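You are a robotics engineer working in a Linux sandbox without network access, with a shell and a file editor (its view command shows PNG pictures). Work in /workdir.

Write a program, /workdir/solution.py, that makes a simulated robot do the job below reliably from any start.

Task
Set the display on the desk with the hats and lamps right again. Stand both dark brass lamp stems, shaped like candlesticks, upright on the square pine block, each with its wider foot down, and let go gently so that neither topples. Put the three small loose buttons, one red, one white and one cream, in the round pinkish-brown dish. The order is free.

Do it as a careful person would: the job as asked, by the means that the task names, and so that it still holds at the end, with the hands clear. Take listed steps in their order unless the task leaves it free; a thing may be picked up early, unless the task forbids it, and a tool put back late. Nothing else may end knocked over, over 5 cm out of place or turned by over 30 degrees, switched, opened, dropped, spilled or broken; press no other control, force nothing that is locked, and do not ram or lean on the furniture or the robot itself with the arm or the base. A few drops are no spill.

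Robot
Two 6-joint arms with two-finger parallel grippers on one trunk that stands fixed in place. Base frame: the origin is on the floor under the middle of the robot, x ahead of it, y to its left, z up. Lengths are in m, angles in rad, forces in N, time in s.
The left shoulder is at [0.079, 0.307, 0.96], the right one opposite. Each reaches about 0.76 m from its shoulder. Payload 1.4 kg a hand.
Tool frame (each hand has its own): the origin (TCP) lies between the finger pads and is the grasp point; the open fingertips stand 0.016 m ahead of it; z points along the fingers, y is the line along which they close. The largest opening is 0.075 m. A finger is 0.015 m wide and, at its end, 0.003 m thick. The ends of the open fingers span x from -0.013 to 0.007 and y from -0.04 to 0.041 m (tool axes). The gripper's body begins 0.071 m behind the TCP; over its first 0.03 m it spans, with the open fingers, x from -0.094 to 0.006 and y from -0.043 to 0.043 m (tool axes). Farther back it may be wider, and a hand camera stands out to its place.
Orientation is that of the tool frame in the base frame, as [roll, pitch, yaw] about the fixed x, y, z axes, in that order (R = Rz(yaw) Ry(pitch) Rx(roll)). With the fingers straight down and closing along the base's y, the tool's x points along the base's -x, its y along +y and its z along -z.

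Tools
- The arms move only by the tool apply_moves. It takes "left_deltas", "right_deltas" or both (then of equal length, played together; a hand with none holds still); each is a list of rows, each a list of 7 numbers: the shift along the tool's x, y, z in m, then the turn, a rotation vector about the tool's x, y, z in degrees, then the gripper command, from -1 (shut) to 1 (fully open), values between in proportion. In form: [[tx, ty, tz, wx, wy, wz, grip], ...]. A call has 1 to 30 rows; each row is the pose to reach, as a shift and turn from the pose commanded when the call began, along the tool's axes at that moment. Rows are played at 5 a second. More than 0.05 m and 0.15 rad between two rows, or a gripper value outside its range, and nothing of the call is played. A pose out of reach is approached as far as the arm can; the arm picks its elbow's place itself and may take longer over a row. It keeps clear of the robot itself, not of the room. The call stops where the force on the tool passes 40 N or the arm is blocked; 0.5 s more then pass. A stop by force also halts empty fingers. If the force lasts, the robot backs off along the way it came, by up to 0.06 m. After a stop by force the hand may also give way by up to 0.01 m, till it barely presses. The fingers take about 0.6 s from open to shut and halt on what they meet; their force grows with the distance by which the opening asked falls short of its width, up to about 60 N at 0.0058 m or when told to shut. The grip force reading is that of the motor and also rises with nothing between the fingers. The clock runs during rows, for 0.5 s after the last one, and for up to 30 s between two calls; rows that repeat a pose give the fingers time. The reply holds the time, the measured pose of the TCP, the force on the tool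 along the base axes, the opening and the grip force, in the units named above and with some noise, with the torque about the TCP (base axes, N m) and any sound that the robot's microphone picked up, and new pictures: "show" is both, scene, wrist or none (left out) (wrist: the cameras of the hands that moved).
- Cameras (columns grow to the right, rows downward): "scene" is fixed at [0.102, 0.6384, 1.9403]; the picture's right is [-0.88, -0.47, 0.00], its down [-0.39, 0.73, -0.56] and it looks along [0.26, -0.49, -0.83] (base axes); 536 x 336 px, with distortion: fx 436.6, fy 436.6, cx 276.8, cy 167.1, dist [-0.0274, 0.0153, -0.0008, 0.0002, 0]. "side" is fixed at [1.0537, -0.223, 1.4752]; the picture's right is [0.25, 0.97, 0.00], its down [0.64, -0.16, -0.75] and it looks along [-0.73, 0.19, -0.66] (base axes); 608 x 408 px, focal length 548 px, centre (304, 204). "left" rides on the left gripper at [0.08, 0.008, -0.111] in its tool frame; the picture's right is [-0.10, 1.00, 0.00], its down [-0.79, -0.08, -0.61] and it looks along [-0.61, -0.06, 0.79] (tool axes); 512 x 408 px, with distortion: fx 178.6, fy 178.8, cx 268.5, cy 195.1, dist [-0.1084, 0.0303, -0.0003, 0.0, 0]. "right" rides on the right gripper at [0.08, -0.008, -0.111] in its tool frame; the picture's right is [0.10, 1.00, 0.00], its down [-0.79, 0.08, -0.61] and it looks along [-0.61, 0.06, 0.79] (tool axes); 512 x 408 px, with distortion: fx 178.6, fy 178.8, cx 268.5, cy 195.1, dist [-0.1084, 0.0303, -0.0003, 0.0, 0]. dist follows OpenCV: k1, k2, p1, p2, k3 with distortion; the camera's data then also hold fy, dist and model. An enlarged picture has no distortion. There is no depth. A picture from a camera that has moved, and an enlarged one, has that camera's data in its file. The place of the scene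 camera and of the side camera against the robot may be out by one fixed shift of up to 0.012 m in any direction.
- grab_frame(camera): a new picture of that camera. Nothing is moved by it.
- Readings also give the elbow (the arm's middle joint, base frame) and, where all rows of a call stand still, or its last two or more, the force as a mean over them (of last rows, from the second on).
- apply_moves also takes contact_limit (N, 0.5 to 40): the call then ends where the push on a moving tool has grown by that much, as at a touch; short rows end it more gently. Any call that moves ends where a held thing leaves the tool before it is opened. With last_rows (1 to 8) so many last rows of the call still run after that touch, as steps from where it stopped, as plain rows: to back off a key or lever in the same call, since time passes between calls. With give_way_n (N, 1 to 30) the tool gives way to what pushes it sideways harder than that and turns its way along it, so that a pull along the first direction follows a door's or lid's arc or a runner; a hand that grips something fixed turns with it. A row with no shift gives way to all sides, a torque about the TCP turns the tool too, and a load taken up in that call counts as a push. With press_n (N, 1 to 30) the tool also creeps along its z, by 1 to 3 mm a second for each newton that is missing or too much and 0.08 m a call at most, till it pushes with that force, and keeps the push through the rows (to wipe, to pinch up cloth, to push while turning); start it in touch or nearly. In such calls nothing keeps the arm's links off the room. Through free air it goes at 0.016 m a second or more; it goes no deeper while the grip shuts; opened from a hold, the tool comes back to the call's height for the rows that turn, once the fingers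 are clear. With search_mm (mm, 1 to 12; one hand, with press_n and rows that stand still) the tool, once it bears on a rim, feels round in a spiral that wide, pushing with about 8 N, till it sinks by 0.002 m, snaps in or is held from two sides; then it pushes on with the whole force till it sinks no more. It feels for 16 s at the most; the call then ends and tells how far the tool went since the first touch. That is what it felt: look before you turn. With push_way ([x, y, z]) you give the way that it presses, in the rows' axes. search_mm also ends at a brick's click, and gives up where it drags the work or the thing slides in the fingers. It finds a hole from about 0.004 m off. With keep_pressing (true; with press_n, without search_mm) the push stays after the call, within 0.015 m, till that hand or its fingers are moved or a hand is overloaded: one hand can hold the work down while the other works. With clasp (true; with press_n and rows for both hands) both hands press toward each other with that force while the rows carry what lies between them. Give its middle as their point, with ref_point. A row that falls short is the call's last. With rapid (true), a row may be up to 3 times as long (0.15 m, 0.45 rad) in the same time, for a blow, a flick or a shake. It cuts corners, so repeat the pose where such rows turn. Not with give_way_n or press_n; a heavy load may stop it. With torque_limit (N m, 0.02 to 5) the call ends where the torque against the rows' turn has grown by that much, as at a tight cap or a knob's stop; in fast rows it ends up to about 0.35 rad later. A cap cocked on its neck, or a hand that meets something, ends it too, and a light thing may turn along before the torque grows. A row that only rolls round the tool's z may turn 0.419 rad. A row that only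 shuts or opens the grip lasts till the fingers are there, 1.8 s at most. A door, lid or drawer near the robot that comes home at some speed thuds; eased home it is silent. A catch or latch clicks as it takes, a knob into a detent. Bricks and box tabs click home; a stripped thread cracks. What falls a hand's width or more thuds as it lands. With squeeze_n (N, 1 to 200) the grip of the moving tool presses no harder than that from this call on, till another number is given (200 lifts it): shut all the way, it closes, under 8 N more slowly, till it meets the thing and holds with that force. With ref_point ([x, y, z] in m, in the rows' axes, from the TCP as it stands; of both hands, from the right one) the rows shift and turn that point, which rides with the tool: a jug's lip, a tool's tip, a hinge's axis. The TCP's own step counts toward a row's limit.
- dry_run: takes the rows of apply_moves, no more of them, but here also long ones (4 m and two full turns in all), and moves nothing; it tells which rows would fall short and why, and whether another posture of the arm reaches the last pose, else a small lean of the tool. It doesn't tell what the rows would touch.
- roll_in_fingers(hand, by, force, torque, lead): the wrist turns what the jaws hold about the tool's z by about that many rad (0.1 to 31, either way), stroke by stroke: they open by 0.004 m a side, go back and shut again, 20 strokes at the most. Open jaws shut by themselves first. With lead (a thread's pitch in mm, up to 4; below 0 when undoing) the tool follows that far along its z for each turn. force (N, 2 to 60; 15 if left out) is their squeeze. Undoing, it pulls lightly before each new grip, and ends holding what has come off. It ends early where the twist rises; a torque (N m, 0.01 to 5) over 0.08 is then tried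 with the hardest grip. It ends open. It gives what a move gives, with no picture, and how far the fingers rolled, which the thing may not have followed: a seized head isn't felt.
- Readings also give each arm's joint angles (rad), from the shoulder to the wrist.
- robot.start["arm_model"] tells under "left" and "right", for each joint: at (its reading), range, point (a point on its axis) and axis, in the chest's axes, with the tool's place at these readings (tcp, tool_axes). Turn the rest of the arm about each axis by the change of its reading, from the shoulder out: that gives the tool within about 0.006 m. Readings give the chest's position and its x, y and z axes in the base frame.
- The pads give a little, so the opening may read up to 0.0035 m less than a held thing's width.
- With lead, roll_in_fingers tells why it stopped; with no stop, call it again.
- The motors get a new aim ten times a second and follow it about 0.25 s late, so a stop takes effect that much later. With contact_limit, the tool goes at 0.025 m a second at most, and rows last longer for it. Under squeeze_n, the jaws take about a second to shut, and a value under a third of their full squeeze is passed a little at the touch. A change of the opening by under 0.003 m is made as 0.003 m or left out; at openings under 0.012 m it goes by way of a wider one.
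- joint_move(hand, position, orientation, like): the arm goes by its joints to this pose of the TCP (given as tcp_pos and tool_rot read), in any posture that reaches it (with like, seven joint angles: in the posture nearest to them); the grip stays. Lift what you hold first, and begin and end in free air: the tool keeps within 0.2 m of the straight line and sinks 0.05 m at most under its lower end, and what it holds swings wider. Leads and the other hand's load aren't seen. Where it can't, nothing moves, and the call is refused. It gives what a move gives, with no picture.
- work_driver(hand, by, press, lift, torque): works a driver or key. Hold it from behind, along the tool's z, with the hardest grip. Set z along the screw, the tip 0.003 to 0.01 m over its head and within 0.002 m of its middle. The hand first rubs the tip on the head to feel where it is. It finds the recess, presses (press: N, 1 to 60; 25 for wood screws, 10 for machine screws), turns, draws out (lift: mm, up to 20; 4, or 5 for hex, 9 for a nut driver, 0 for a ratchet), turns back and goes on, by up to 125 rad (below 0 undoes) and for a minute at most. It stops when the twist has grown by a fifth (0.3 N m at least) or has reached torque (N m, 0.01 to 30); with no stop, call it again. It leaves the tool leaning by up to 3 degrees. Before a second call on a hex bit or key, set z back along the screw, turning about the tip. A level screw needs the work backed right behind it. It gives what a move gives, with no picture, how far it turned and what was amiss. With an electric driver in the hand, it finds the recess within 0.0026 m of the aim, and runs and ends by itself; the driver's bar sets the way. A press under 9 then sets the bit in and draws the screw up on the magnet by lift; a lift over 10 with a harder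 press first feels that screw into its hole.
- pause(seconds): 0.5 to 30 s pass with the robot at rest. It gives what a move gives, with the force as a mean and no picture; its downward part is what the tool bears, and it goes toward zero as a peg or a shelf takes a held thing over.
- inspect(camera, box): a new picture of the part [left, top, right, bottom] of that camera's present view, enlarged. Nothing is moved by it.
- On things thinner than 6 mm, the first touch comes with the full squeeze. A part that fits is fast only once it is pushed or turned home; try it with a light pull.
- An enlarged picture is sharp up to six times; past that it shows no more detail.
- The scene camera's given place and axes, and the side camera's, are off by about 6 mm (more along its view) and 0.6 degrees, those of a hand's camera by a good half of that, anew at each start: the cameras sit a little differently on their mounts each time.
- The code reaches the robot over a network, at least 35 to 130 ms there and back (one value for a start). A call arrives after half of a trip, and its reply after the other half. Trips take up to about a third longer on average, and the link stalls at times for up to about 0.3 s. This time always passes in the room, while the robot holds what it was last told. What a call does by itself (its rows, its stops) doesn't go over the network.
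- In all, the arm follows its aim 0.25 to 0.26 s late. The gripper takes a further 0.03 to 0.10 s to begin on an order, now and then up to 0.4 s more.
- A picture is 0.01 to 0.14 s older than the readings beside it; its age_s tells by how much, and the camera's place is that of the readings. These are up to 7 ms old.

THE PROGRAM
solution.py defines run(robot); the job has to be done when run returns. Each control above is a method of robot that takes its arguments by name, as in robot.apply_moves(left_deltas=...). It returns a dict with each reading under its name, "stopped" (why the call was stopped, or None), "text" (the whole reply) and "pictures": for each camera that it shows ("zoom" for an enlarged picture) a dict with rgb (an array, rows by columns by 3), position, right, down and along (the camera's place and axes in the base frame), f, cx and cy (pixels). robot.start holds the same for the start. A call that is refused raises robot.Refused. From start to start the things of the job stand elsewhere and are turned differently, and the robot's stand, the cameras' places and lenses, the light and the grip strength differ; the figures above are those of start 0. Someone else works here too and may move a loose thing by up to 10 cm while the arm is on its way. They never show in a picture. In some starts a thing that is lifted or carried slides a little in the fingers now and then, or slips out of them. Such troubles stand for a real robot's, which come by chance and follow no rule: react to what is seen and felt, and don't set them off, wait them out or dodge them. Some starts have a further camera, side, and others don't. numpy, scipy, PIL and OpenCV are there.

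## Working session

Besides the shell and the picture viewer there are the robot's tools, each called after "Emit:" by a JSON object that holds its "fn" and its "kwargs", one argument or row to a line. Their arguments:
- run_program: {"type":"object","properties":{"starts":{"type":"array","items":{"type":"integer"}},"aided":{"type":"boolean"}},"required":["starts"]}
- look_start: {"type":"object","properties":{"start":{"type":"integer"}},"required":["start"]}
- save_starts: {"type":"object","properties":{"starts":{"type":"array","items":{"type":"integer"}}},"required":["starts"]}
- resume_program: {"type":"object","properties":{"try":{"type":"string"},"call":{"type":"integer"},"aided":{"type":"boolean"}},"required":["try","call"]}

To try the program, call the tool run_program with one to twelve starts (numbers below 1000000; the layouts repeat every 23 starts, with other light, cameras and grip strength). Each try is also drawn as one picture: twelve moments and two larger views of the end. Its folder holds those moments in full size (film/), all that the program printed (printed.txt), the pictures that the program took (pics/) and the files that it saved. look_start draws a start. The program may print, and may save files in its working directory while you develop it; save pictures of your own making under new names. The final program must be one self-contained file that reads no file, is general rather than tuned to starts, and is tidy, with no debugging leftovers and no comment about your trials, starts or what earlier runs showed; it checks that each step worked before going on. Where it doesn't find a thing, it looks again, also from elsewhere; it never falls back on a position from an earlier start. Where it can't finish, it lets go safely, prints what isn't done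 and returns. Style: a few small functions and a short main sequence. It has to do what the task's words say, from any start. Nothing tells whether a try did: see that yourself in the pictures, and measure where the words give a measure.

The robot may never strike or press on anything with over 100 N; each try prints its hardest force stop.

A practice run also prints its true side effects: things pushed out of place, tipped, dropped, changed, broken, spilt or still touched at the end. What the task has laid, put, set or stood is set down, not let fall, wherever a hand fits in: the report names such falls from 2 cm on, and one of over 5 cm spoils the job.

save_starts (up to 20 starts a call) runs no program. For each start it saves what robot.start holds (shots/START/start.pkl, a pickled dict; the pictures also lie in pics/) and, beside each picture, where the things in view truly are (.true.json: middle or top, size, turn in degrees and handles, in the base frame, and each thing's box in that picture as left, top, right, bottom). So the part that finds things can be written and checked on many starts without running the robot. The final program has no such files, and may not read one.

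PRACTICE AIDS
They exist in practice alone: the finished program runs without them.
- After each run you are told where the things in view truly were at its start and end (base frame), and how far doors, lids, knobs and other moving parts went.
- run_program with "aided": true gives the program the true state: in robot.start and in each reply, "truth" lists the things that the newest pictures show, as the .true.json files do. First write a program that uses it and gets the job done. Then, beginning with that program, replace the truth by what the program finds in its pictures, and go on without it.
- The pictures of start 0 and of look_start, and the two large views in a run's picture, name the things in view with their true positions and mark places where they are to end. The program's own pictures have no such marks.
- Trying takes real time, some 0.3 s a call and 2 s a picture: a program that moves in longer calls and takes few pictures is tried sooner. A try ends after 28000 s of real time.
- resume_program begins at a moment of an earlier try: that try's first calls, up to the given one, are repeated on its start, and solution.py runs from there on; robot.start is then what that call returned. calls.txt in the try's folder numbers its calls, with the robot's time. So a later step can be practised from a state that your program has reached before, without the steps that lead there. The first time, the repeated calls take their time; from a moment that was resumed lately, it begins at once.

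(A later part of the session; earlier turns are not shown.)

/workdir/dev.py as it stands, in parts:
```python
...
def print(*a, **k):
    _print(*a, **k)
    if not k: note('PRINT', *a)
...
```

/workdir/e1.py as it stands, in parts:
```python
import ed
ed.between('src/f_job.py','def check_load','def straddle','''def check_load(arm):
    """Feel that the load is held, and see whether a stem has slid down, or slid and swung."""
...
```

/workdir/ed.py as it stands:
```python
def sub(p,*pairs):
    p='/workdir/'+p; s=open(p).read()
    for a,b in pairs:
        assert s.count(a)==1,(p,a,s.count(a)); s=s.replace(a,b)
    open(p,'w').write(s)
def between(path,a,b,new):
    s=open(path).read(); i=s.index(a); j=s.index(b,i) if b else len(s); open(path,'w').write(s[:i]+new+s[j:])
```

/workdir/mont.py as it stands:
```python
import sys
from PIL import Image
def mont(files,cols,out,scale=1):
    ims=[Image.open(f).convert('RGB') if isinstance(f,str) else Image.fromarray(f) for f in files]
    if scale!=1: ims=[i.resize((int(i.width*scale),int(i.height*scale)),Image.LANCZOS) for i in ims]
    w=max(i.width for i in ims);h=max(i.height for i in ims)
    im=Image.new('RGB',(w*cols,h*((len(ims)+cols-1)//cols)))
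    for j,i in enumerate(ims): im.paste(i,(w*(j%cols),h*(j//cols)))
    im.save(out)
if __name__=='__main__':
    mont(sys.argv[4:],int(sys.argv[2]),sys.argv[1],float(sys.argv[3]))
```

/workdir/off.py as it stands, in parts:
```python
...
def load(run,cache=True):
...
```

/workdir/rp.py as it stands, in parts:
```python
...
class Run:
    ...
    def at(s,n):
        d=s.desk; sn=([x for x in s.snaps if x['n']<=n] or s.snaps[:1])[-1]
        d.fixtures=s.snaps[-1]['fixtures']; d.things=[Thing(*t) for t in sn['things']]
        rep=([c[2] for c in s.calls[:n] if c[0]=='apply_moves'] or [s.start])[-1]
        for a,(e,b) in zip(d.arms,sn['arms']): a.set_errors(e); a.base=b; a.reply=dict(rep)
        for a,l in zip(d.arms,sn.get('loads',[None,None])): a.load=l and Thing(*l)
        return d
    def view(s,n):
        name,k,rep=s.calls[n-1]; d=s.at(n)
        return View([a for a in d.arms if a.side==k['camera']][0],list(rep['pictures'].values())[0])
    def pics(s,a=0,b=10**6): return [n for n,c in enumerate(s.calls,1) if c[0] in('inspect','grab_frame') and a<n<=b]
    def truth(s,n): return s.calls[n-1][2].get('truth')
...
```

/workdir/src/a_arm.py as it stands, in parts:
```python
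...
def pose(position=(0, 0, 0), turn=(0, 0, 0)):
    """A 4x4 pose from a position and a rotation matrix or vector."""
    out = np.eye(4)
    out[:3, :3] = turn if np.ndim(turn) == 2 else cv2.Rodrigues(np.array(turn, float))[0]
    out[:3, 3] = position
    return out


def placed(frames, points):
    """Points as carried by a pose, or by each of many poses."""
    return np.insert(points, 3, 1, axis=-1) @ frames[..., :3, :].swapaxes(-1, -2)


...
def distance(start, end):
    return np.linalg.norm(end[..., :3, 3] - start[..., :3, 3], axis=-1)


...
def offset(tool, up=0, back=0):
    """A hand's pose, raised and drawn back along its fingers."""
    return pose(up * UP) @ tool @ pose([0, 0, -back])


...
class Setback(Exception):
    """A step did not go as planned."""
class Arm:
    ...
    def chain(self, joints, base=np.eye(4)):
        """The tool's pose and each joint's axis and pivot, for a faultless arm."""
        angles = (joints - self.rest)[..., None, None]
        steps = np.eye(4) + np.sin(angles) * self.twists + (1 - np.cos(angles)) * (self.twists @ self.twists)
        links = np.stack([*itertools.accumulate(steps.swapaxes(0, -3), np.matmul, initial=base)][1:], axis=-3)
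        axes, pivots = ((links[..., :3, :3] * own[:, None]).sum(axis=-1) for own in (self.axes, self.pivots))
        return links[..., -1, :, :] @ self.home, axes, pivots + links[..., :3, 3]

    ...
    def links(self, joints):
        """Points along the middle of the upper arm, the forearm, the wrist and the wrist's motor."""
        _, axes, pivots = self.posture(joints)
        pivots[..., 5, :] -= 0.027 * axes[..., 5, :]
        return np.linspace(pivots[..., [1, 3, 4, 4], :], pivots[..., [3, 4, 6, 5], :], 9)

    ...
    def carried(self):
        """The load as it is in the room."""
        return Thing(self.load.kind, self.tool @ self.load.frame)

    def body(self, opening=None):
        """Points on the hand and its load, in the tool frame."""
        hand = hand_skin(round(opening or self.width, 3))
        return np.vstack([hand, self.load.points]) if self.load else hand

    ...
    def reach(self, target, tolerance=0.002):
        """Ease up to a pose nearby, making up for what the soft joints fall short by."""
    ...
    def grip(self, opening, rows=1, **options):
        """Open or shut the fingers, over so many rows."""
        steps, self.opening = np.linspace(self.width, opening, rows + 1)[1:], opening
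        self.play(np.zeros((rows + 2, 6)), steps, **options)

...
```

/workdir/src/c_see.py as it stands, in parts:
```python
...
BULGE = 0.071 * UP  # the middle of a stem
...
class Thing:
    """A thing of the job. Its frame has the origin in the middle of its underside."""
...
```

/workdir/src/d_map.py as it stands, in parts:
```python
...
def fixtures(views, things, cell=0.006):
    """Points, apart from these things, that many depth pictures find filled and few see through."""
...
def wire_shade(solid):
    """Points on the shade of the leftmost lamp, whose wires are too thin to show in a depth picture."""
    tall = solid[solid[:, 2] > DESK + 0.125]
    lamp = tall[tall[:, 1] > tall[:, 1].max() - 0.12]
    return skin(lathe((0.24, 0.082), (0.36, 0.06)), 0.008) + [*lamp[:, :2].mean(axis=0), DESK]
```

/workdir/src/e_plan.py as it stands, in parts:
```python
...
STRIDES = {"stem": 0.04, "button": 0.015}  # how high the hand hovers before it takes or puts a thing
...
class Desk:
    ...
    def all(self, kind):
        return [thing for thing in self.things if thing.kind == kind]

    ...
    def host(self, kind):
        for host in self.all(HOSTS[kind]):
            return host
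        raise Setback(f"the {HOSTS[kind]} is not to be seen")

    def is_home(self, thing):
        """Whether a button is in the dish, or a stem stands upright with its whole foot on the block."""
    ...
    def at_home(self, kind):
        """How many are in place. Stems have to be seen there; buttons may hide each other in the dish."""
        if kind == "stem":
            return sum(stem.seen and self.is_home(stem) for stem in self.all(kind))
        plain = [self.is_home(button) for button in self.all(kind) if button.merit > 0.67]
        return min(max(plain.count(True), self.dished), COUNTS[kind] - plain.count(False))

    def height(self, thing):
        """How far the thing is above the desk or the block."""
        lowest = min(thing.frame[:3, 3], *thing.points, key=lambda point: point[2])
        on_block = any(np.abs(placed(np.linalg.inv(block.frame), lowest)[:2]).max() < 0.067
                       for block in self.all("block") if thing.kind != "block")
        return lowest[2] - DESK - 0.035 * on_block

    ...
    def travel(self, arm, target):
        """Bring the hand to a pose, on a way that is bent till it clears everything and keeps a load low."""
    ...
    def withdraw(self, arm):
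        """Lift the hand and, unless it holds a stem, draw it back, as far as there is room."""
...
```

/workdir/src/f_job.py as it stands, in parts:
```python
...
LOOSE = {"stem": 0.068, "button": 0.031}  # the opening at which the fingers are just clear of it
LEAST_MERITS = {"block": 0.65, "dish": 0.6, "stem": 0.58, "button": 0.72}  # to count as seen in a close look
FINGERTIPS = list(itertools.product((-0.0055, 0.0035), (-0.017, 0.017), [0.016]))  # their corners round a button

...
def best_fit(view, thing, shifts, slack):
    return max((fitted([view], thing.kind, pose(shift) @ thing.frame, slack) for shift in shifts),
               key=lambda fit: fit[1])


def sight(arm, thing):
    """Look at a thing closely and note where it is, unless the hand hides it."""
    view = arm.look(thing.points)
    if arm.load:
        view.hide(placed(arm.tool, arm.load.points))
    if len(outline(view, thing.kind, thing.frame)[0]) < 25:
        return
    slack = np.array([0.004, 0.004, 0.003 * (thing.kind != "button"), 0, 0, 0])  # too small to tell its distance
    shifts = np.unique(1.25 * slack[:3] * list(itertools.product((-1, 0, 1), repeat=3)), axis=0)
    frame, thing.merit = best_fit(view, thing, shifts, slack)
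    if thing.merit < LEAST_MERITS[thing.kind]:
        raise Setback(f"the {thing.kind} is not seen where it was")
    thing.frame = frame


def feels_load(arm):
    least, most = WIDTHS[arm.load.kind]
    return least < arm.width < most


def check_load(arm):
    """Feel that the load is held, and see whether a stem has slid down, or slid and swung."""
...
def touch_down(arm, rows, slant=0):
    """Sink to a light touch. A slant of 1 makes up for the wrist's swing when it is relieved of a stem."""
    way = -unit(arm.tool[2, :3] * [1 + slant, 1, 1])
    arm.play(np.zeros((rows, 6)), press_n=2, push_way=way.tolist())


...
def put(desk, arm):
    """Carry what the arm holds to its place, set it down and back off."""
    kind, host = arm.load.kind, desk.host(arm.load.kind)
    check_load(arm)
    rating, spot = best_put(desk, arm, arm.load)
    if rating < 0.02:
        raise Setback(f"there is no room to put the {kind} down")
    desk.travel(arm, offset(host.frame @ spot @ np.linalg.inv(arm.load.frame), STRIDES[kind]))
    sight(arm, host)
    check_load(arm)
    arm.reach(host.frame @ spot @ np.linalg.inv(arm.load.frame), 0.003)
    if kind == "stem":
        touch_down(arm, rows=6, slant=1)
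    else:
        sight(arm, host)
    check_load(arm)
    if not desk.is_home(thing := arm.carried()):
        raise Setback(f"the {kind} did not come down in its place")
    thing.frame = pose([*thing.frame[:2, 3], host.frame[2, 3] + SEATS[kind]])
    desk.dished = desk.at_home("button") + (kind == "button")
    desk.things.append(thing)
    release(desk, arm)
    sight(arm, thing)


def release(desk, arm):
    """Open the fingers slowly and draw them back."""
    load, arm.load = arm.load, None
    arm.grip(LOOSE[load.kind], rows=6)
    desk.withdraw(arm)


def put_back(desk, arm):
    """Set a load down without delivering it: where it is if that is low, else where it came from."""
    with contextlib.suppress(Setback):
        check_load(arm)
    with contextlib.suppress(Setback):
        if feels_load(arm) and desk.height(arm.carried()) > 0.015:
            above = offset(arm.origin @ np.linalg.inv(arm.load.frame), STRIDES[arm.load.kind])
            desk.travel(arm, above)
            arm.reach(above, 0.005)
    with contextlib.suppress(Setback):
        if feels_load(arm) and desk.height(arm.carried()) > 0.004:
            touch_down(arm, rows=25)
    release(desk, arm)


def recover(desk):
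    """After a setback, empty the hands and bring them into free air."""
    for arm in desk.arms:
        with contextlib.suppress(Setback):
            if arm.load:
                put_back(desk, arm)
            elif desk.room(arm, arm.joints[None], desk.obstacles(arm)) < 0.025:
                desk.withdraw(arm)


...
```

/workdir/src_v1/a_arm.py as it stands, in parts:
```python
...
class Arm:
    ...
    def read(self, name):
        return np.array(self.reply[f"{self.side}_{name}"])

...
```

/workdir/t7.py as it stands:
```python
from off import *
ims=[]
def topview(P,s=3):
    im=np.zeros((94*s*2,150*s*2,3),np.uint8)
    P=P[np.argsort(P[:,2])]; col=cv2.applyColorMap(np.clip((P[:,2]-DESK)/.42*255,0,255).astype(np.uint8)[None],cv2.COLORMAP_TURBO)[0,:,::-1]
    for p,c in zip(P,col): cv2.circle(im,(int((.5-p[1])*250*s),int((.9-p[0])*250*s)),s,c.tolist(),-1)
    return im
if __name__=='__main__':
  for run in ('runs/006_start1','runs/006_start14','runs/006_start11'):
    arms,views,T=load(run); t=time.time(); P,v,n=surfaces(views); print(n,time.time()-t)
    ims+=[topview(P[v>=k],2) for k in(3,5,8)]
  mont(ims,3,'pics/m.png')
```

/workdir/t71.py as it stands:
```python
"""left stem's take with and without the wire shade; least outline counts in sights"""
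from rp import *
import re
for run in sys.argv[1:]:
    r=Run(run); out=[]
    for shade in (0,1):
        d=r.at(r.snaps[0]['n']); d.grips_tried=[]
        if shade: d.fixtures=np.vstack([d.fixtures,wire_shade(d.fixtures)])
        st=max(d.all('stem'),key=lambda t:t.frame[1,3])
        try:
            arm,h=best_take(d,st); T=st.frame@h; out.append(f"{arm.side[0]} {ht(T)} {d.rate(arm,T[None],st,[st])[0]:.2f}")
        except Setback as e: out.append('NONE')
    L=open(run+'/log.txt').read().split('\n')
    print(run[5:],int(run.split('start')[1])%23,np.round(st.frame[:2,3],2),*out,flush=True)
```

```bash
cd /workdir && export OMP_NUM_THREADS=1; sed -n '/DEV DROP/,$p' runs/017_start58/log.txt | grep -v "reach miss" | head -30 | sed 's/  */ /g' | cut -c1-170; cat > t72.py <<'EOF'
from rp import *
np.set_printoptions(precision=3)
r=Run(sys.argv[1]); d=r.desk; T={t['name']:t for t in r.start['truth']}
for rep in [c[2] for c in r.calls]:
    for t in rep.get('truth') or []: T.setdefault(t['name'],t)
c=np.array(T['bare shade frame']['centre']); b=np.array(T['pine lamp plinth']['centre']); mine=d.all('block')[0].frame[:3,3]
S=wire_shade(d.fixtures[:-len(wire_shade(d.fixtures))]); print('true in my frame',c+(mine-b)*[1,1,0],'est',S.mean(0)); tree=KDTree(S); arm=d.arms[1]
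for n in map(int,sys.argv[2:]):
    r.at(n); H=placed(arm.tool,arm.body()); L=arm.links(arm.joints)
    print(n,'hand',round(tree.query(H)[0].min(),3),'links',tree.query(L)[0].min(0)-.042, 'wrist',L[-1,1],L[-1,2],L[-1,3])
EOF
python t72.py runs/017_start58 101 102 106 109; ls runs/017_start58/film
```

```text
PRINT Looking again: DEV DROP
68 140s release/grip l 8 [497. 59.9 915.6] h-21 t49.6 l-0.3 w66.9 g0 [ 0 -1 -2] 
69 144s withdraw/_dropping l 14 [ 440.8 80.8 1019.7] h-22 t50.8 l-0.5 w66.9 g0 [-1 1 -1] 
 take_stock 16v block [416.5 33.5 761.6] up1.00 m0.85; dish [452.9 -93.9 760.7] up1.00 m0.73; stem [502.7 88.9 780. ] up-0.05 m0.75; stem [ 390.7 -172.5 761. ] up1.00 m0.
 best_take stem left [551. 142. 782.5] h47 t-8.1 l-17.7 rate 0.48 (2s)
97 224s take/grip l 3 [285.6 411. 997.4] h1 t1.9 l-0.5 w49.8 g0 [-3 -1 -2] 
98 245s travel/_dropping l 30 [ 257. 679.4 1241.4] h20 t50.1 l29.1 w49.8 g0 [-1 -3 -4] 
99 251s travel/_dropping l 29 [ 442. 278.6 1096.5] h21 t25.0 l-18.9 w49.8 g0 [3 1 2] 
100 258s travel/_dropping l 29 [536.6 165.1 903.6] h47 t-8.0 l-17.9 w49.8 g0 [2 0 2] 
101 true brass stem [556. 138. 777.] tilt 93
 best_fit sight stem shift [0.7 1.1 4.3] m0.87 (1s)
102 260s reach/_dropping l 7 [549.2 155.7 846.2] h47 t-7.6 l-18.5 w49.8 g0 [1 0 3] 
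103 262s reach/_dropping l 4 [548.8 151. 817.9] h47 t-8.3 l-17.9 w49.8 g0 [-8 0 2] 
104 263s reach/_dropping l 2 [548.7 151.1 811.6] h47 t-8.3 l-17.9 w49.8 g0 [-1 0 1] 
105 true brass stem [556. 138. 777.] tilt 93
 best_fit sight stem shift [-0.7 -0.9 -0.2] m0.87 (1s)
106 265s reach/_dropping l 3 [548.9 146.7 792.2] h47 t-8.2 l-17.7 w49.8 g0 [6 0 0] 
107 266s reach/_dropping l 2 [546.9 143.2 785.6] h47 t-8.8 l-16.9 w49.8 g0 [-8 2 4] 
108 267s reach/_dropping l 2 [546.4 142.9 784.3] h47 t-8.8 l-16.5 w46.7 g0 [-4 2 2] 
109 268s reach/_dropping l 2 [546.4 142.6 784.2] h47 t-8.9 l-16.7 w46.7 g1 [3 2 4] 
110 270s take/grip l 3 [552.3 141.4 784. ] h47 t-7.7 l-17.8 w34.2 g35 [-3 2 1] 
111 272s withdraw/_dropping l 7 [547.9 142.8 814. ] h47 t-8.1 l-16.3 w34.2 g34 [ 0 1 -4] 
112 true brass stem [551. 139. 806.] tilt 93
 best_fit check_load stem shift [-0.8 -0.1 2.7] m0.90 (0s)
 best_put 0.81 (1s)
113 282s travel/_dropping l 16 [551.6 95.6 894. ] h3 t41.2 l-17.3 w34.2 g34 [ 5 -2 -3] 
114 286s travel/_dropping l 15 [451.1 33. 915.6] h-15 t85.4 l1.1 w34.2 g34 [-1 0 0] 
115 true brass stem [460. 26. 915.] tilt 1
 best_fit sight block shift [-4.7 2.8 -0.9] m0.76 (0s)
116 true brass stem [460. 26. 915.] tilt 1
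true in my frame [0.701 0.239 1.061] est [0.699 0.239 1.052]
101 hand 0.005 links [0.313 0.065 0.028 0.028] wrist [0.531 0.248 1.127] [0.55  0.236 1.021] [0.557 0.246 1.057]
102 hand 0.018 links [0.296 0.045 0.02  0.007] wrist [0.541 0.239 1.07 ] [0.561 0.227 0.964] [0.568 0.237 0.999]
106 hand 0.051 links [0.282 0.033 0.028 0.021] wrist [0.544 0.23  1.016] [0.563 0.218 0.91 ] [0.57  0.227 0.945]
109 hand 0.059 links [0.277 0.03  0.028 0.023] wrist [0.547 0.225 1.008] [0.563 0.213 0.902] [0.571 0.222 0.937]
00_0s.png
01_22s.png
02_49s.png
03_71s.png
04_122s.png
05_152s.png
06_184s.png
07_272s.png
08_343s.png
09_407s.png
10_533s.png
11_593s.png
```

```bash
cd /workdir && export OMP_NUM_THREADS=1; python - <<'EOF'
import cv2,numpy as np
from mont import mont
ims=[]
for f in ['017_start58/film/00_0s.png','017_start58/film/07_272s.png']:
    im=cv2.imread('runs/'+f)[...,::-1]; h,w=im.shape[:2]; print(im.shape)
    c=im[int(.1*h):int(.9*h),int(.55*w):]; ims.append(cv2.resize((np.sqrt(c*255.)).astype(np.uint8),None,fx=2,fy=2,interpolation=cv2.INTER_CUBIC))
mont(ims,2,'pics/m.png')
EOF
```

```text
(400, 640, 3)
(400, 640, 3)
```

View /workdir/pics/m.png

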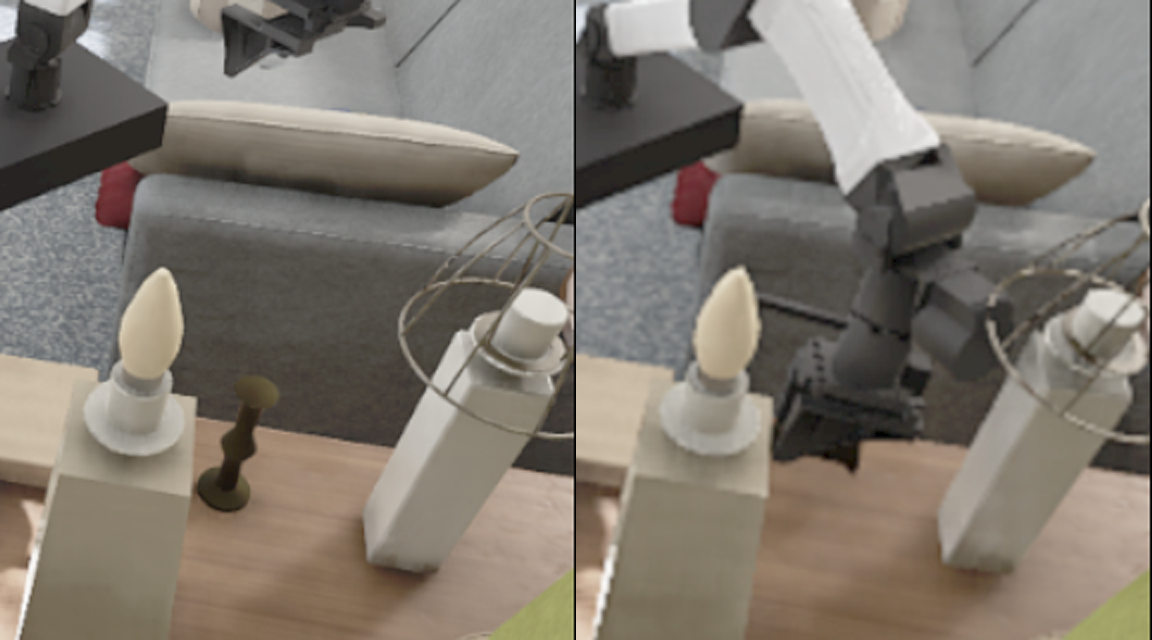

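```bash
cd /workdir && export OMP_NUM_THREADS=1; cat > t73.py <<'EOF'
from rp import *
np.set_printoptions(precision=3)
ims=[]
for run,cam in (('017_start58','scene'),('017_start48','scene'),('017_start58','side'),('017_start34','scene'),('017_start42','scene'),('017_start52','scene'),('017_start67','scene')):
    r=Run('runs/'+run); d=r.at(0)
    if cam not in r.start['pictures']: continue
    p=r.start['pictures'][cam]; s=4; im=cv2.resize((255*(p['rgb']/255)**.5).astype(np.uint8),None,fx=s,fy=s,interpolation=cv2.INTER_CUBIC)
    R=np.array([p[k] for k in('right','down','along')])
    for arm in d.arms:
        if not ims: _,ax,pv=arm.chain(arm.joints); print(arm.side,np.hstack([pv,ax])[3:])
        L=(arm.links(arm.joints).reshape(-1,3)-p['position'])@R.T
        for q in L: cv2.circle(im,tuple(((q[:2]/q[2]*p['f']+[p['cx'],p['cy']])*s).astype(int)),int(s*.042*p['f']/q[2]),(0,255,0),1)
        q=L[-1]; c=((q[:2]/q[2]*p['f']+[p['cx'],p['cy']])*s)
        if 0<c[0]<im.shape[1] and 0<c[1]<im.shape[0]: ims.append(cv2.getRectSubPix(im,(440,440),tuple(c)))
mont(ims[:8],4,'pics/m.png')
EOF
python t73.py
```

```text
right [[ 0.108 -0.296  1.223 -0.077  0.997  0.   ]
 [ 0.357 -0.277  1.258 -0.077  0.997  0.   ]
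 [ 0.396 -0.274  1.184 -0.997 -0.077  0.   ]
 [ 0.357 -0.277  1.148 -0.    -0.003 -1.   ]]
```

View /workdir/pics/m.png

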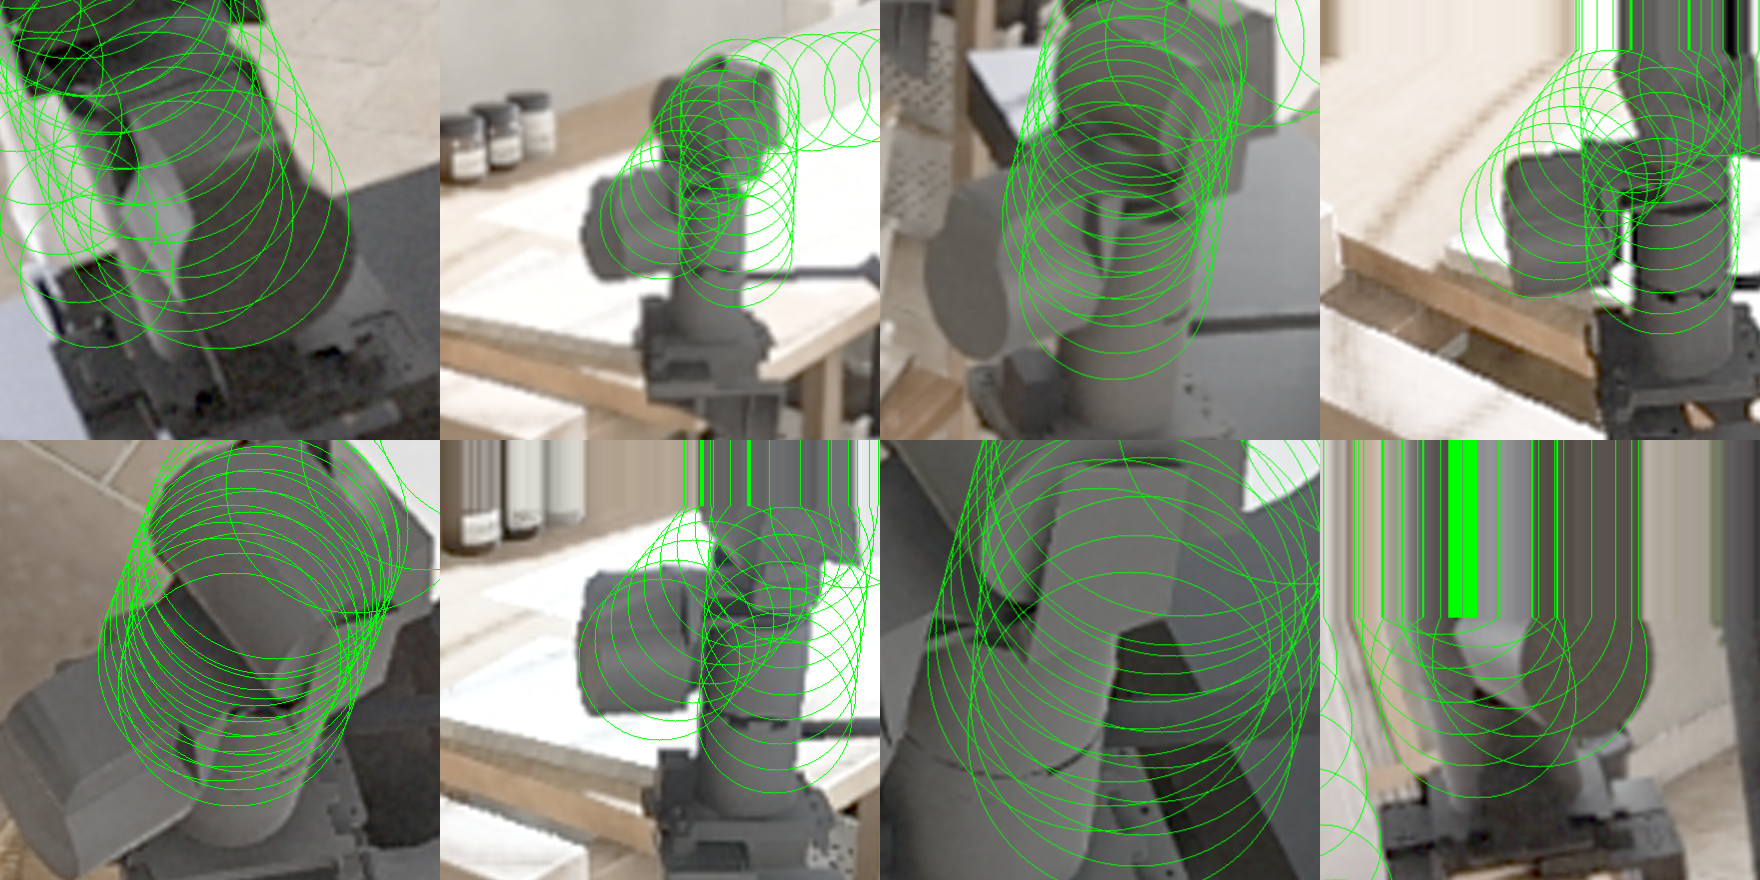

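```bash
cd /workdir && export OMP_NUM_THREADS=1; python - <<'EOF'
from ed import *
sub('src/a_arm.py',('''        pivots[..., 5, :] -= 0.027 * axes[..., 5, :]
''','''        pivots[..., 5, :] += 0.027 * axes[..., 5, :] * np.sign(self.axes[5] @ (self.pivots[5] - self.pivots[4]))
'''))
from rp import *
np.set_printoptions(precision=3)
r=Run('runs/017_start58'); d=r.at(0)
for arm in d.arms: print(arm.axes[5],arm.pivots[5]-arm.pivots[4],arm.links(arm.joints)[-1,3]-arm.links(arm.joints)[0,3])
EOF
python t71.py runs/013_* runs/015_start10[0-3] > o1.txt 2>&1 & python t71.py runs/014_* runs/016_start4[689] runs/016_start5[289] > o2.txt 2>&1; wait; cat o1.txt o2.txt
```

```text
[-0.997 -0.077 -0.001] [ 0.04   0.003 -0.074] [ 0.067  0.005 -0.073]
[ 0.931  0.365 -0.002] [ 0.037  0.014 -0.074] [ 0.063  0.025 -0.073]
013_start1 1 [0.49 0.13] l (-20, 50) 0.98 l (-20, 50) 0.98
013_start13 13 [0.61 0.21] l (-9, 50) 0.98 l (6, 50) 0.98
013_start17 17 [0.51 0.12] l (-23, 50) 0.98 l (-23, 50) 0.98
013_start19 19 [0.67 0.2 ] l (-9, 50) 0.98 l (3, 50) 0.98
013_start20 20 [0.58 0.13] l (-17, 50) 0.98 l (-17, 50) 0.98
013_start21 21 [0.59 0.16] l (-15, 50) 0.98 l (6, 50) 0.98
013_start22 22 [0.56 0.18] l (-12, 50) 0.98 l (-12, 50) 0.98
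013_start4 4 [0.61 0.14] l (-15, 50) 0.98 l (18, 50) 0.97
013_start5 5 [0.61 0.1 ] l (-20, 50) 0.98 l (-20, 50) 0.98
013_start7 7 [0.51 0.07] r (41, 50) 0.97 r (41, 50) 0.97
015_start100 8 [0.53 0.07] l (-36, 50) 0.98 l (-36, 50) 0.98
015_start101 9 [0.63 0.15] l (-15, 50) 0.98 l (-9, 50) 0.98
015_start102 10 [0.63 0.19] l (-12, 50) 0.98 l (18, 50) 0.97
015_start103 11 [0.66 0.  ] l (-48, 60) 0.73 l (-45, 60) 0.68
014_start28 5 [0.61 0.1 ] l (-20, 50) 0.98 l (-20, 50) 0.98
014_start33 10 [0.63 0.18] l (-13, 50) 0.98 l (17, 50) 0.97
014_start34 11 [0.66 0.  ] l (-50, 60) 0.67 l (-47, 60) 0.63
014_start37 14 [0.64 0.19] l (-39, 50) 0.98 l (-39, 50) 0.98
014_start38 15 [0.55 0.01] r (33, 50) 0.97 r (33, 50) 0.97
014_start39 16 [0.62 0.1 ] l (-20, 50) 0.98 l (16, 50) 0.97
014_start40 17 [0.51 0.12] l (-23, 50) 0.98 l (-23, 50) 0.98
014_start41 18 [0.61 0.1 ] l (-20, 50) 0.98 l (-8, 50) 0.97
014_start42 19 [0.67 0.2 ] l (-9, 50) 0.98 l (6, 50) 0.97
014_start45 22 [0.56 0.18] l (-12, 50) 0.98 l (-12, 50) 0.98
016_start46 0 [0.59 0.15] l (-15, 50) 0.98 l (-15, 50) 0.98
016_start48 2 [0.54 0.13] l (-18, 50) 0.98 l (-18, 50) 0.98
016_start49 3 [0.57 0.16] l (-15, 50) 0.98 l (-15, 50) 0.98
016_start52 6 [0.53 0.07] l (-24, 50) 0.98 l (-24, 50) 0.98
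016_start58 12 [0.58 0.15] l (-15, 50) 0.98 l (9, 50) 0.97
016_start59 13 [0.62 0.2 ] l (-9, 50) 0.98 l (-3, 50) 0.98
```

```bash
cd /workdir && export OMP_NUM_THREADS=1; f(){ grep -v "reach miss" | sed 's/up1.00 //g; s/  */ /g; s/block[^;]*; dish[^;]*;//' | cut -c1-220; }; echo == 34; sed -n '/best_take stem right \[ 367/,/best_take button/p' runs/017_start34/log.txt | grep -v "reach/" | f; echo == 67; grep -B14 "PRINT.*left the tool" runs/017_start67/log.txt | grep -v "reach/" | f; echo == 42; grep -B7 "PRINT.*left the tool" runs/017_start42/log.txt | f;  grep -E "take_stock|PRINT" runs/017_start42/log.txt | tail -14 | sed 's/stem[^;]*;//' | f
```

```text
== 34
 best_take stem right [ 367.1 -228.2 786.2] h51 t34.8 l0.0 rate 0.98 (3s)
124 267s take/grip r 3 [ 287.1 -261.3 999.6] h0 t2.6 l-0.2 w47.9 g0 [-1 0 -1] 
125 271s travel/_dropping r 17 [ 337.6 -263.4 890. ] h50 t34.2 l0.5 w47.9 g0 [3 0 0] 
126 true brass stem [ 369. -232. 791.] tilt 93
 best_fit sight stem shift [3.5 5.8 3.5] m0.58 (0s)
PRINT Looking again: the stem is not seen where it was
 take_stock 16v  stem [488. -67.9 795.4] m0.74; stem [ 319.3 -276.3 792.7] up0.03 m0.46; button [ 539. -304.2 762.5] m0.89; button [ 524.8 -415.1 761.3] m0.79; button [ 569.6 -267.7 754.1] m0.66 (80s)
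 best_take stem right [ 366.2 -222.6 800.5] h49 t-3.5 l0.3 rate 0.96 (10s)
155 348s take/grip r 3 [ 285.3 -262.1 994.9] h-1 t2.1 l-0.5 w47.9 g0 [2 1 0] 
156 352s travel/_dropping r 13 [ 364.6 -220.4 922.7] h49 t-3.8 l0.9 w47.9 g0 [-5 -2 -1] 
157 true brass stem [ 369. -232. 791.] tilt 93
 best_fit sight stem shift [ 2.7 2. -5. ] m0.71 (1s)
161 true brass stem [ 369. -232. 791.] tilt 93
 best_fit sight stem shift [ 0.9 -2.2 6.3] m0.68 (1s)
164 361s take/grip r 3 [ 370.4 -222. 801.2] h49 t-3.4 l0.3 w36.4 g36 [3 2 2] 
165 363s withdraw/_dropping r 6 [ 364.6 -223.8 842.4] h49 t-5.0 l1.2 w36.4 g36 [ 0 1 -4] 
166 true brass stem [ 366. -234. 832.] tilt 92
 best_fit check_load stem shift [ 2.8 0.1 -8.4] m0.72 (0s)
 best_put 0.70 (1s)
167 398s travel/_dropping r 20 [284.8 -61. 914.5] h34 t34.0 l-24.0 w36.4 g36 [-1 -3 -3] 
168 402s travel/_dropping r 19 [431. -27.3 909.3] h7 t84.7 l-1.9 w36.4 g36 [-3 -1 -2] 
169 true brass stem [450. -40. 908.] tilt 177
 best_fit sight block shift [ 1.2 2.3 -1. ] m0.80 (1s)
170 true brass stem [450. -40. 908.] tilt 177
 best_fit check_load stem shift [-1.1 0.9 -1.3] m0.72 (1s)
175 409s put/touch_down r 6 [433.7 -23.2 867.6] h6 t87.0 l2.1 w36.4 g36 [-2 -1 5] 
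176 true brass stem [453. -37. 868.] tilt 178
 best_fit check_load stem shift [-0.7 1.1 -1.4] m0.73 (0s)
177 412s release/grip r 8 [433.6 -22.5 867.5] h7 t87.0 l2.1 w68.3 g0 [1 0 0] 
178 415s withdraw/_dropping r 14 [355.6 -31.2 918.6] h7 t87.5 l2.3 w68.3 g0 [ 1 0 -4] 
179 true brass stem [454. -35. 867.] tilt 180
 best_fit sight stem shift [-6.5 1.5 1.5] m0.77 (1s)
 best_take button right [ 564.2 -264.1 768.9] h-33 t30.0 l0.0 rate 0.88 (33s)
== 67
213 true brass stem [ 417. -245. 832.] tilt 0
 best_fit sight stem shift [-4.3 0.3 -1.2] m0.75 (1s)
217 true brass stem [ 417. -245. 832.] tilt 0
 best_fit sight stem shift [ 3.7 -1.8 -1.9] m0.76 (1s)
221 594s take/grip r 3 [ 418.9 -243.5 839.5] h-12 t50.2 l0.1 w34.0 g36 [-3 0 2] 
222 597s withdraw/_dropping r 7 [ 408.4 -246.5 878.3] h-12 t47.2 l-1.2 w27.1 g32 [0 0 0] stopped in row 7 (right hand): the held thing left the tool; the commanded pose is now the measured one
PRINT Looking again: stopped in row 7 (right hand): the held thing left the tool; the commanded pose is now the measured one
== 42
 best_put 0.86 (1s)
168 390s travel/_dropping r 14 [548.3 -77.9 798.9] h29 t30.2 l-0.7 w19.4 g15 [ 6 4 -1] 
169 true red button [575. -65. 787.] tilt 2
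 best_fit sight dish shift [ 0.8 2.2 -0.2] m0.86 (0s)
170 391s reach/_dropping r 2 [551.1 -73.3 799.6] h30 t31.3 l-0.6 w19.4 g15 [1 1 0] 
171 392s reach/_dropping r 2 [549.5 -72.3 793. ] h30 t30.8 l-0.1 w19.4 g14 [-2 -1 2] 
172 394s reach/_dropping r 2 [549.8 -73.2 782.6] h30 t30.3 l-0.0 w0.0 g8 [0 0 0] stopped in row 2 (right hand): the held thing left the tool; the commanded pose is now the measured one
PRINT Looking again: stopped in row 2 (right hand): the held thing left the tool; the commanded pose is now the measured one
 take_stock 15v  button [534.4 -82. 765.3] m0.80; button [556.9 -71.8 761.8] m0.73; button [536.5 -61.9 764.3] m0.66 (53s)
 take_stock 14v  button [556. -72.6 762.9] m0.60; button [532. -83. 767.2] m0.57; button [ 692.6 -120.5 766.2] m0.48 (81s)
PRINT Looking again: there is no room to take the button
 take_stock 15v  button [532.6 -81.8 766.4] m0.74; button [557.9 -71.9 760.5] m0.64; button [536.3 -61.5 763.4] m0.56 (57s)
 take_stock 14v  button [555.6 -69.9 762.7] m0.57; button [536.4 -80.7 760.9] m0.56; button [540.3 -59.9 758.3] m0.55 (43s)
 take_stock 15v  button [533.1 -80.7 767. ] m0.74; button [555.2 -70.5 764. ] m0.67; button [536. -59.8 764.7] m0.61 (27s)
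 take_stock 14v  button [534.1 -79.6 766.1] m0.68; button [555.3 -70.4 763.8] m0.58; button [535.3 -57.3 768.8] m0.40 (26s)
 take_stock 15v  button [533.9 -82.2 765.7] m0.77; button [557.3 -71.3 762.2] m0.65; button [536.1 -62. 765. ] m0.64 (29s)
 take_stock 14v  button [532. -83. 767.] m0.64; button [555.7 -71.8 763.6] m0.63; button [ 695.3 -121.8 763. ] m0.42 (29s)
PRINT Looking again: there is no room to take the button
 take_stock 15v  button [533. -81.8 766. ] m0.71; button [555.8 -71.2 762.4] m0.62; button [536.6 -61. 763.3] m0.56 (40s)
 take_stock 14v  button [533.4 -79.3 766.2] m0.67; button [555.1 -70.5 763.8] m0.55; button [538.5 -59.3 760.8] m0.54 (41s)
 take_stock 15v  button [532.5 -80.9 767.2] m0.77; button [555.3 -71.1 763.5] m0.66; button [534.1 -61.1 766.7] m0.62 (46s)
PRINT Not done: only 1 of 2 stems are in place at the block and 2 of 3 buttons are in place at the dish
```

```bash
cd /workdir && export OMP_NUM_THREADS=1; grep -A12 "PRINT.*left the tool" runs/017_start67/log.txt | sed 's/up1.00 //g; s/  */ /g; s/block[^;]*; dish[^;]*;//' | cut -c1-200; python - <<'EOF'
from rp import *
np.set_printoptions(precision=3)
r=Run('runs/017_start67'); last=None
for n in r.pics(216,262):
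    s=[(t['centre'],t['tilt']) for t in r.truth(n) or [] if 'stem' in t['name'] and t['centre'][1]<-.1]
    if s!=last: print(n,r.calls[n-1][1]['camera'],s)
    last=s
EOF
for r in 015_start101 015_start102 015_start103 016_start59 016_start67; do echo == $r; grep -B2 -A7 -E "PRINT.*(left the tool|shifted)" runs/$r/log.txt | grep -vE "take_stock|best_take|reach miss" | sed 's/  */ /g' | cut -c1-125 | head -18; done
```

```text
PRINT Looking again: stopped in row 7 (right hand): the held thing left the tool; the commanded pose is now the measured one
223 true brass stem [ 393. -248. 833.] tilt 2
 best_fit check_load stem shift [ 0.1 -1.5 -24.2] m0.36 (0s)
 best_fit check_load stem shift [-12.5 -0.9 -39.9] m0.69 (0s)
224 601s release/grip r 8 [ 409.1 -246.7 878.6] h-12 t47.5 l-1.3 w68.2 g0 [-1 0 -1] 
225 604s withdraw/_dropping r 14 [ 351.3 -233.9 977.6] h-12 t46.8 l-1.4 w68.2 g0 [ 0 -1 -2] 
 take_stock 16v  stem [556.7 64.5 792.4] m0.69; button [ 581.8 -208.9 758.4] m0.87; button [ 528.8 -201.7 760.4] m0.73; button [ 549.8 -241.1 753.9] m0.71 (51s)
 best_take button right [ 526.5 -199.1 776. ] h-48 t10.0 l0.0 rate 0.93 (55s)
252 677s take/grip r 3 [ 302.4 -250.3 999.3] h0 t2.6 l1.1 w38.2 g0 [-1 0 0] 
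253 681s travel/_dropping r 18 [ 520.8 -196.7 822.8] h-48 t9.3 l-0.1 w38.2 g0 [-6 -1 0] 
254 true eam button [ 529. -204. 762.] tilt 0
 best_fit sight button shift [0.3 2.9 0. ] m0.91 (0s)
255 683s reach/_dropping r 4 [ 529.2 -196.3 795.9] h-48 t10.3 l0.8 w38.2 g0 [ 0 -1 2] 
217 right [([0.417, -0.245, 0.832], 0)]
223 right [([0.393, -0.248, 0.833], 2)]
227 right [([0.027, -0.623, 0.017], 93)]
== 015_start101
 best_put 0.94 (1s)
60 122s put/travel l 11 [565.3 53.7 926.2] h-23 t52.1 l1.0 w0.0 g0 [0 1 0] stopped in row 8 (left hand): the held thing left 
PRINT Looking again: stopped in row 8 (left hand): the held thing left the tool; the commanded pose is now the measured one
61 124s release/grip l 8 [565.3 53.7 925.1] h-23 t52.0 l1.0 w67.6 g0 [0 1 1] 
62 128s release/withdraw l 14 [ 507.1 78.3 1014.9] h-24 t51.3 l1.0 w67.6 g0 [-4 2 -4] 
86 195s take/grip r 3 [ 415.6 -149.3 1017.9] h14 t54.0 l-23.1 w68.0 g0 [ 0 1 -1] 
87 197s take/travel r 7 [ 399.2 -202.8 934.7] h15 t49.7 l-0.5 w68.0 g0 [3 1 2] 
 best_fit sight stem shift [-3.4 -0.9 -0.1] m0.85 (1s)
== 015_start102
60 124s take/grip l 3 [627.2 187.9 843.2] h-12 t50.1 l-0.2 w34.9 g36 [-4 2 0] 
61 126s take/withdraw l 6 [626.6 187.2 889.3] h-12 t49.4 l-0.1 w26.0 g38 [2 1 0] stopped in row 6 (left hand): the held thing
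PRINT Looking again: stopped in row 6 (left hand): the held thing left the tool; the commanded pose is now the measured one
 best_fit check_load stem shift [-0.1 -0.1 1. ] m0.39 (0s)
63 127s put_back/reach l 4 [636.3 187.8 889.4] h-12 t53.4 l-0.1 w26.0 g32 [-1 1 6] 
64 128s put_back/reach l 4 [647.2 185.4 890.2] h-12 t57.0 l-0.1 w26.0 g32 [-1 0 8] 
65 134s put_back/touch_down l 25 [648.3 185.2 889.8] h-12 t56.7 l-0.1 w26.0 g32 [-5 0 6] 
66 136s release/grip l 8 [624.2 191.4 847.7] h-12 t48.5 l0.0 w68.5 g0 [-1 0 1] 
67 140s release/withdraw l 14 [564.5 204.3 934.1] h-12 t46.8 l0.0 w68.5 g0 [ 1 -1 -2] 
== 015_start103
89 180s take/grip r 3 [ 428.4 -316.5 839.5] h-24 t50.4 l0.3 w34.9 g36 [-2 0 0] 
90 183s take/withdraw r 6 [ 425.3 -317.9 887. ] h-24 t49.6 l-0.5 w26.1 g32 [1 1 0] stopped in row 6 (right hand): the held th
PRINT Looking again: stopped in row 6 (right hand): the held thing left the tool; the commanded pose is now the measured one
 best_fit check_load stem shift [ 0.5 -0.6 -12.2] m0.44 (0s)
92 184s put_back/reach r 4 [ 447.2 -323.2 888.3] h-25 t56.2 l1.1 w25.9 g32 [-1 1 8] 
93 186s put_back/reach r 4 [ 455.5 -325.6 887.9] h-26 t59.2 l1.6 w26.1 g32 [ 0 0 13] 
94 191s put_back/touch_down r 25 [ 455.7 -325.1 887.3] h-25 t57.4 l1.2 w25.9 g32 [ 2 -2 7] 
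95 195s release/grip r 8 [ 418.2 -314.9 844.5] h-23 t45.8 l-0.8 w68.0 g0 [-1 0 0] 
96 198s release/withdraw r 14 [ 363.8 -290.6 942.8] h-23 t44.9 l-0.9 w68.0 g0 [ 1 -2 -2] 
== 016_start59
59 121s take/grip r 3 [ 463.7 -167. 839.1] h18 t50.1 l-0.1 w34.9 g34 [-1 0 1] 
60 124s withdraw/_dropping r 6 [ 457.1 -167.7 881.1] h18 t48.0 l0.1 w27.7 g35 [ 0 -2 -3] stopped in row 6 (right hand): the h
PRINT Looking again: stopped in row 6 (right hand): the held thing left the tool; the commanded pose is now the measured one
61 true brass stem [ 444. -176. 833.] tilt 2
 best_fit check_load stem shift [ -0.6 -0.3 -13.4] m0.34 (0s)
 best_fit check_load stem shift [-13.7 -0.9 -41.5] m0.70 (0s)
62 127s release/grip r 8 [ 457.7 -168.2 881.4] h18 t48.1 l0.2 w67.7 g0 [ 0 0 -1] 
63 130s withdraw/_dropping r 14 [ 401.2 -187.3 979.4] h18 t47.6 l0.2 w67.7 g0 [ 0 0 -2] 
--
95 208s take/grip l 3 [615.1 198.6 843.5] h-12 t50.0 l0.1 w34.2 g35 [-5 1 1] 
96 210s withdraw/_dropping l 6 [614.9 199.3 889.5] h-12 t49.4 l-0.0 w25.0 g35 [1 0 0] stopped in row 6 (left hand): the held 
PRINT Looking again: stopped in row 6 (left hand): the held thing left the tool; the commanded pose is now the measured one
97 true brass stem [602. 191. 833.] tilt 0
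 best_fit check_load stem shift [ 0.1 -0.6 0.7] m0.49 (0s)
 best_fit check_load stem shift [-14.6 3. -44.9] m0.79 (0s)
98 216s put_back/touch_down l 25 [621.9 198.1 889.9] h-12 t51.8 l0.1 w24.8 g35 [-1 0 4] 
99 219s release/grip l 8 [622.4 198. 891.4] h-12 t52.0 l0.1 w67.7 g0 [0 0 1] 
100 223s withdraw/_dropping l 14 [557.2 211.7 960.8] h-12 t48.7 l-0.2 w67.7 g0 [ 0 -1 -2] 
== 016_start67
61 125s take/grip l 3 [590.5 158.4 842.8] h-15 t50.1 l-0.1 w33.5 g35 [-1 1 2] 
62 127s withdraw/_dropping l 6 [588.7 158.6 885. ] h-15 t49.0 l-0.1 w25.9 g35 [-1 0 1] stopped in row 6 (left hand): the held
PRINT Looking again: stopped in row 6 (left hand): the held thing left the tool; the commanded pose is now the measured one
63 true brass stem [575. 155. 833.] tilt 0
 best_fit check_load stem shift [-0.3 -0.1 0.2] m0.32 (0s)
 best_fit check_load stem shift [-14. 4.9 -40.9] m0.80 (0s)
64 130s release/grip l 8 [589. 159.7 885. ] h-15 t49.0 l-0.1 w67.8 g0 [0 0 0] 
65 134s withdraw/_dropping l 14 [529.2 174.5 979.8] h-15 t48.4 l-0.1 w67.8 g0 [ 0 0 -2] 
--
 best_put 0.67 (0s)
284 722s travel/_dropping l 28 [558.3 195. 887.5] h-90 t32.4 l3.8 w13.4 g0 [ 6 -1 0] stopped in row 10 (left hand): the held 
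PRINT Looking again: stopped in row 10 (left hand): the held thing left the tool; the commanded pose is now the measured one
285 724s release/grip l 8 [558.5 196.1 884.5] h-90 t32.4 l3.8 w67.8 g0 [4 0 0] 
286 729s withdraw/_dropping l 17 [557. 210.6 936.3] h-90 t32.1 l4.4 w67.8 g0 [-5 -1 -1] 
314 805s take/grip r 3 [ 301.3 -251.5 998.9] h0 t2.4 l1.5 w68.5 g0 [-2 -1 -1] 
315 808s travel/_dropping r 14 [ 361.4 -222.3 930.1] h-18 t49.0 l0.2 w68.5 g0 [2 0 0] 
316 true brass stem [ 417. -245. 832.] tilt 0
```

```bash
cd /workdir && export OMP_NUM_THREADS=1; rm -rf src_v6; cp -r src src_v6; python - <<'EOF'
from ed import *
between('src/f_job.py','def release(','def recover','''def release(desk, arm):
    """Open the fingers slowly and draw them back."""
    thing, arm.load = arm.carried(), None
    if thing.kind == "button" and distance(thing.frame, desk.host("button").frame) < 0.04:
        desk.dished = desk.at_home("button") + 1
    arm.grip(LOOSE[thing.kind], rows=6)
    desk.withdraw(arm)


def put_back(desk, arm):
    """Set a load down where it came from, unless it is in its place already."""
    with contextlib.suppress(Setback):
        check_load(arm)
    with contextlib.suppress(Setback):
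        if feels_load(arm) and not desk.is_home(arm.carried()):
            arm.reach(offset(arm.tool, max(0.01 - desk.height(arm.carried()), 0)), 0.004)
            rise = min(desk.height(arm.carried()), STRIDES[arm.load.kind])
            above = offset(arm.origin @ np.linalg.inv(arm.load.frame), rise + 0.003)
            desk.travel(arm, above)
            arm.reach(above, 0.004)
    with contextlib.suppress(Setback):
        if feels_load(arm) and (drop := desk.height(arm.carried())) > 0.003:
            touch_down(arm, rows=min(4 + int(drop / 0.003), 30), slant=arm.load.kind == "stem" and drop < 0.015)
    release(desk, arm)


''')
sub('src/f_job.py',
('''    desk.dished = desk.at_home("button") + (kind == "button")
''',''),
('''    frame, thing.merit = best_fit(view, thing, shifts, slack)
''','''    frame, thing.merit = best_fit(view, thing, shifts, slack)
    if thing.toppled and best_fit(view, Thing("stem", thing.frame @ END_FOR_END), shifts, slack)[1] > thing.merit:
        thing.frame = thing.frame @ END_FOR_END
        raise Setback("the stem lies the other way round")
'''),
('''FINGERTIPS = list(''','''END_FOR_END = pose(2 * BULGE, [0, np.pi, 0])  # swaps a stem's foot and cap
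FINGERTIPS = list('''))
EOF
cat > t74.py <<'EOF'
"""end-for-end test on logged close looks at lying stems"""
from rp import *
import re
for run in sys.argv[1:]:
    r=Run(run); L=open(run+'/log.txt').read().split('\n'); out=[]
    for i,l in enumerate(L):
        k=re.match(r'(\d+) +true brass stem .* tilt (\d+)',L[i-1])
        if 'best_fit sight stem' in l and k and 60<int(k[2])<120 and len(out)<6:
            v=r.view(int(k[1])); t=min(r.desk.all('stem'),key=lambda t:distance(t.frame@pose(BULGE),v.arm.tool))
            if not t.toppled: continue
            res=[]
            for sw in (0,.03):
                slack=np.array([.004,.004,.003,sw,sw,sw]); sh=1.25*slack[:3]*list(itertools.product((-1,0,1),repeat=3))
                res.append('/'.join(f"{best_fit(v,Thing('stem',t.frame@f),sh,slack)[1]:.2f}" for f in(np.eye(4),END_FOR_END)))
            out.append(k[1]+':'+','.join(res))
    print(run[5:],*out,flush=True)
EOF
python t74.py runs/017_start{34,48,58,67} runs/016_start46 > o1.txt 2>&1 & python t74.py runs/016_start{49,52,59,66,67} > o2.txt 2>&1; wait; cat o1.txt o2.txt
```

```text
017_start34 126:0.58/0.58,0.62/0.62 157:0.71/0.84,0.72/0.85 161:0.69/0.84,0.71/0.85
017_start48 98:0.82/0.69,0.87/0.71 102:0.80/0.76,0.82/0.75
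017_start58 101:0.87/0.69,0.87/0.69 105:0.87/0.64,0.87/0.64
017_start67 187:0.87/0.66,0.87/0.66 191:0.84/0.61,0.84/0.62
016_start46 123:0.78/0.49,0.86/0.54 127:0.76/0.52,0.86/0.64
016_start49 124:0.79/0.52,0.84/0.56 129:0.81/0.59,0.83/0.61
016_start52 97:0.87/0.67,0.87/0.68 101:0.84/0.61,0.84/0.63 136:0.87/0.67,0.87/0.68 140:0.84/0.62,0.84/0.62 242:0.87/0.66,0.87/0.67 248:0.83/0.63,0.83/0.64
016_start59 258:0.86/0.72,0.88/0.72 263:0.85/0.68,0.85/0.69
016_start66 96:0.86/0.62,0.87/0.63 100:0.81/0.58,0.82/0.59
016_start67 142:0.76/0.64,0.81/0.67 146:0.72/0.58,0.80/0.64 274:0.76/0.62,0.79/0.65 278:0.71/0.59,0.79/0.65
```

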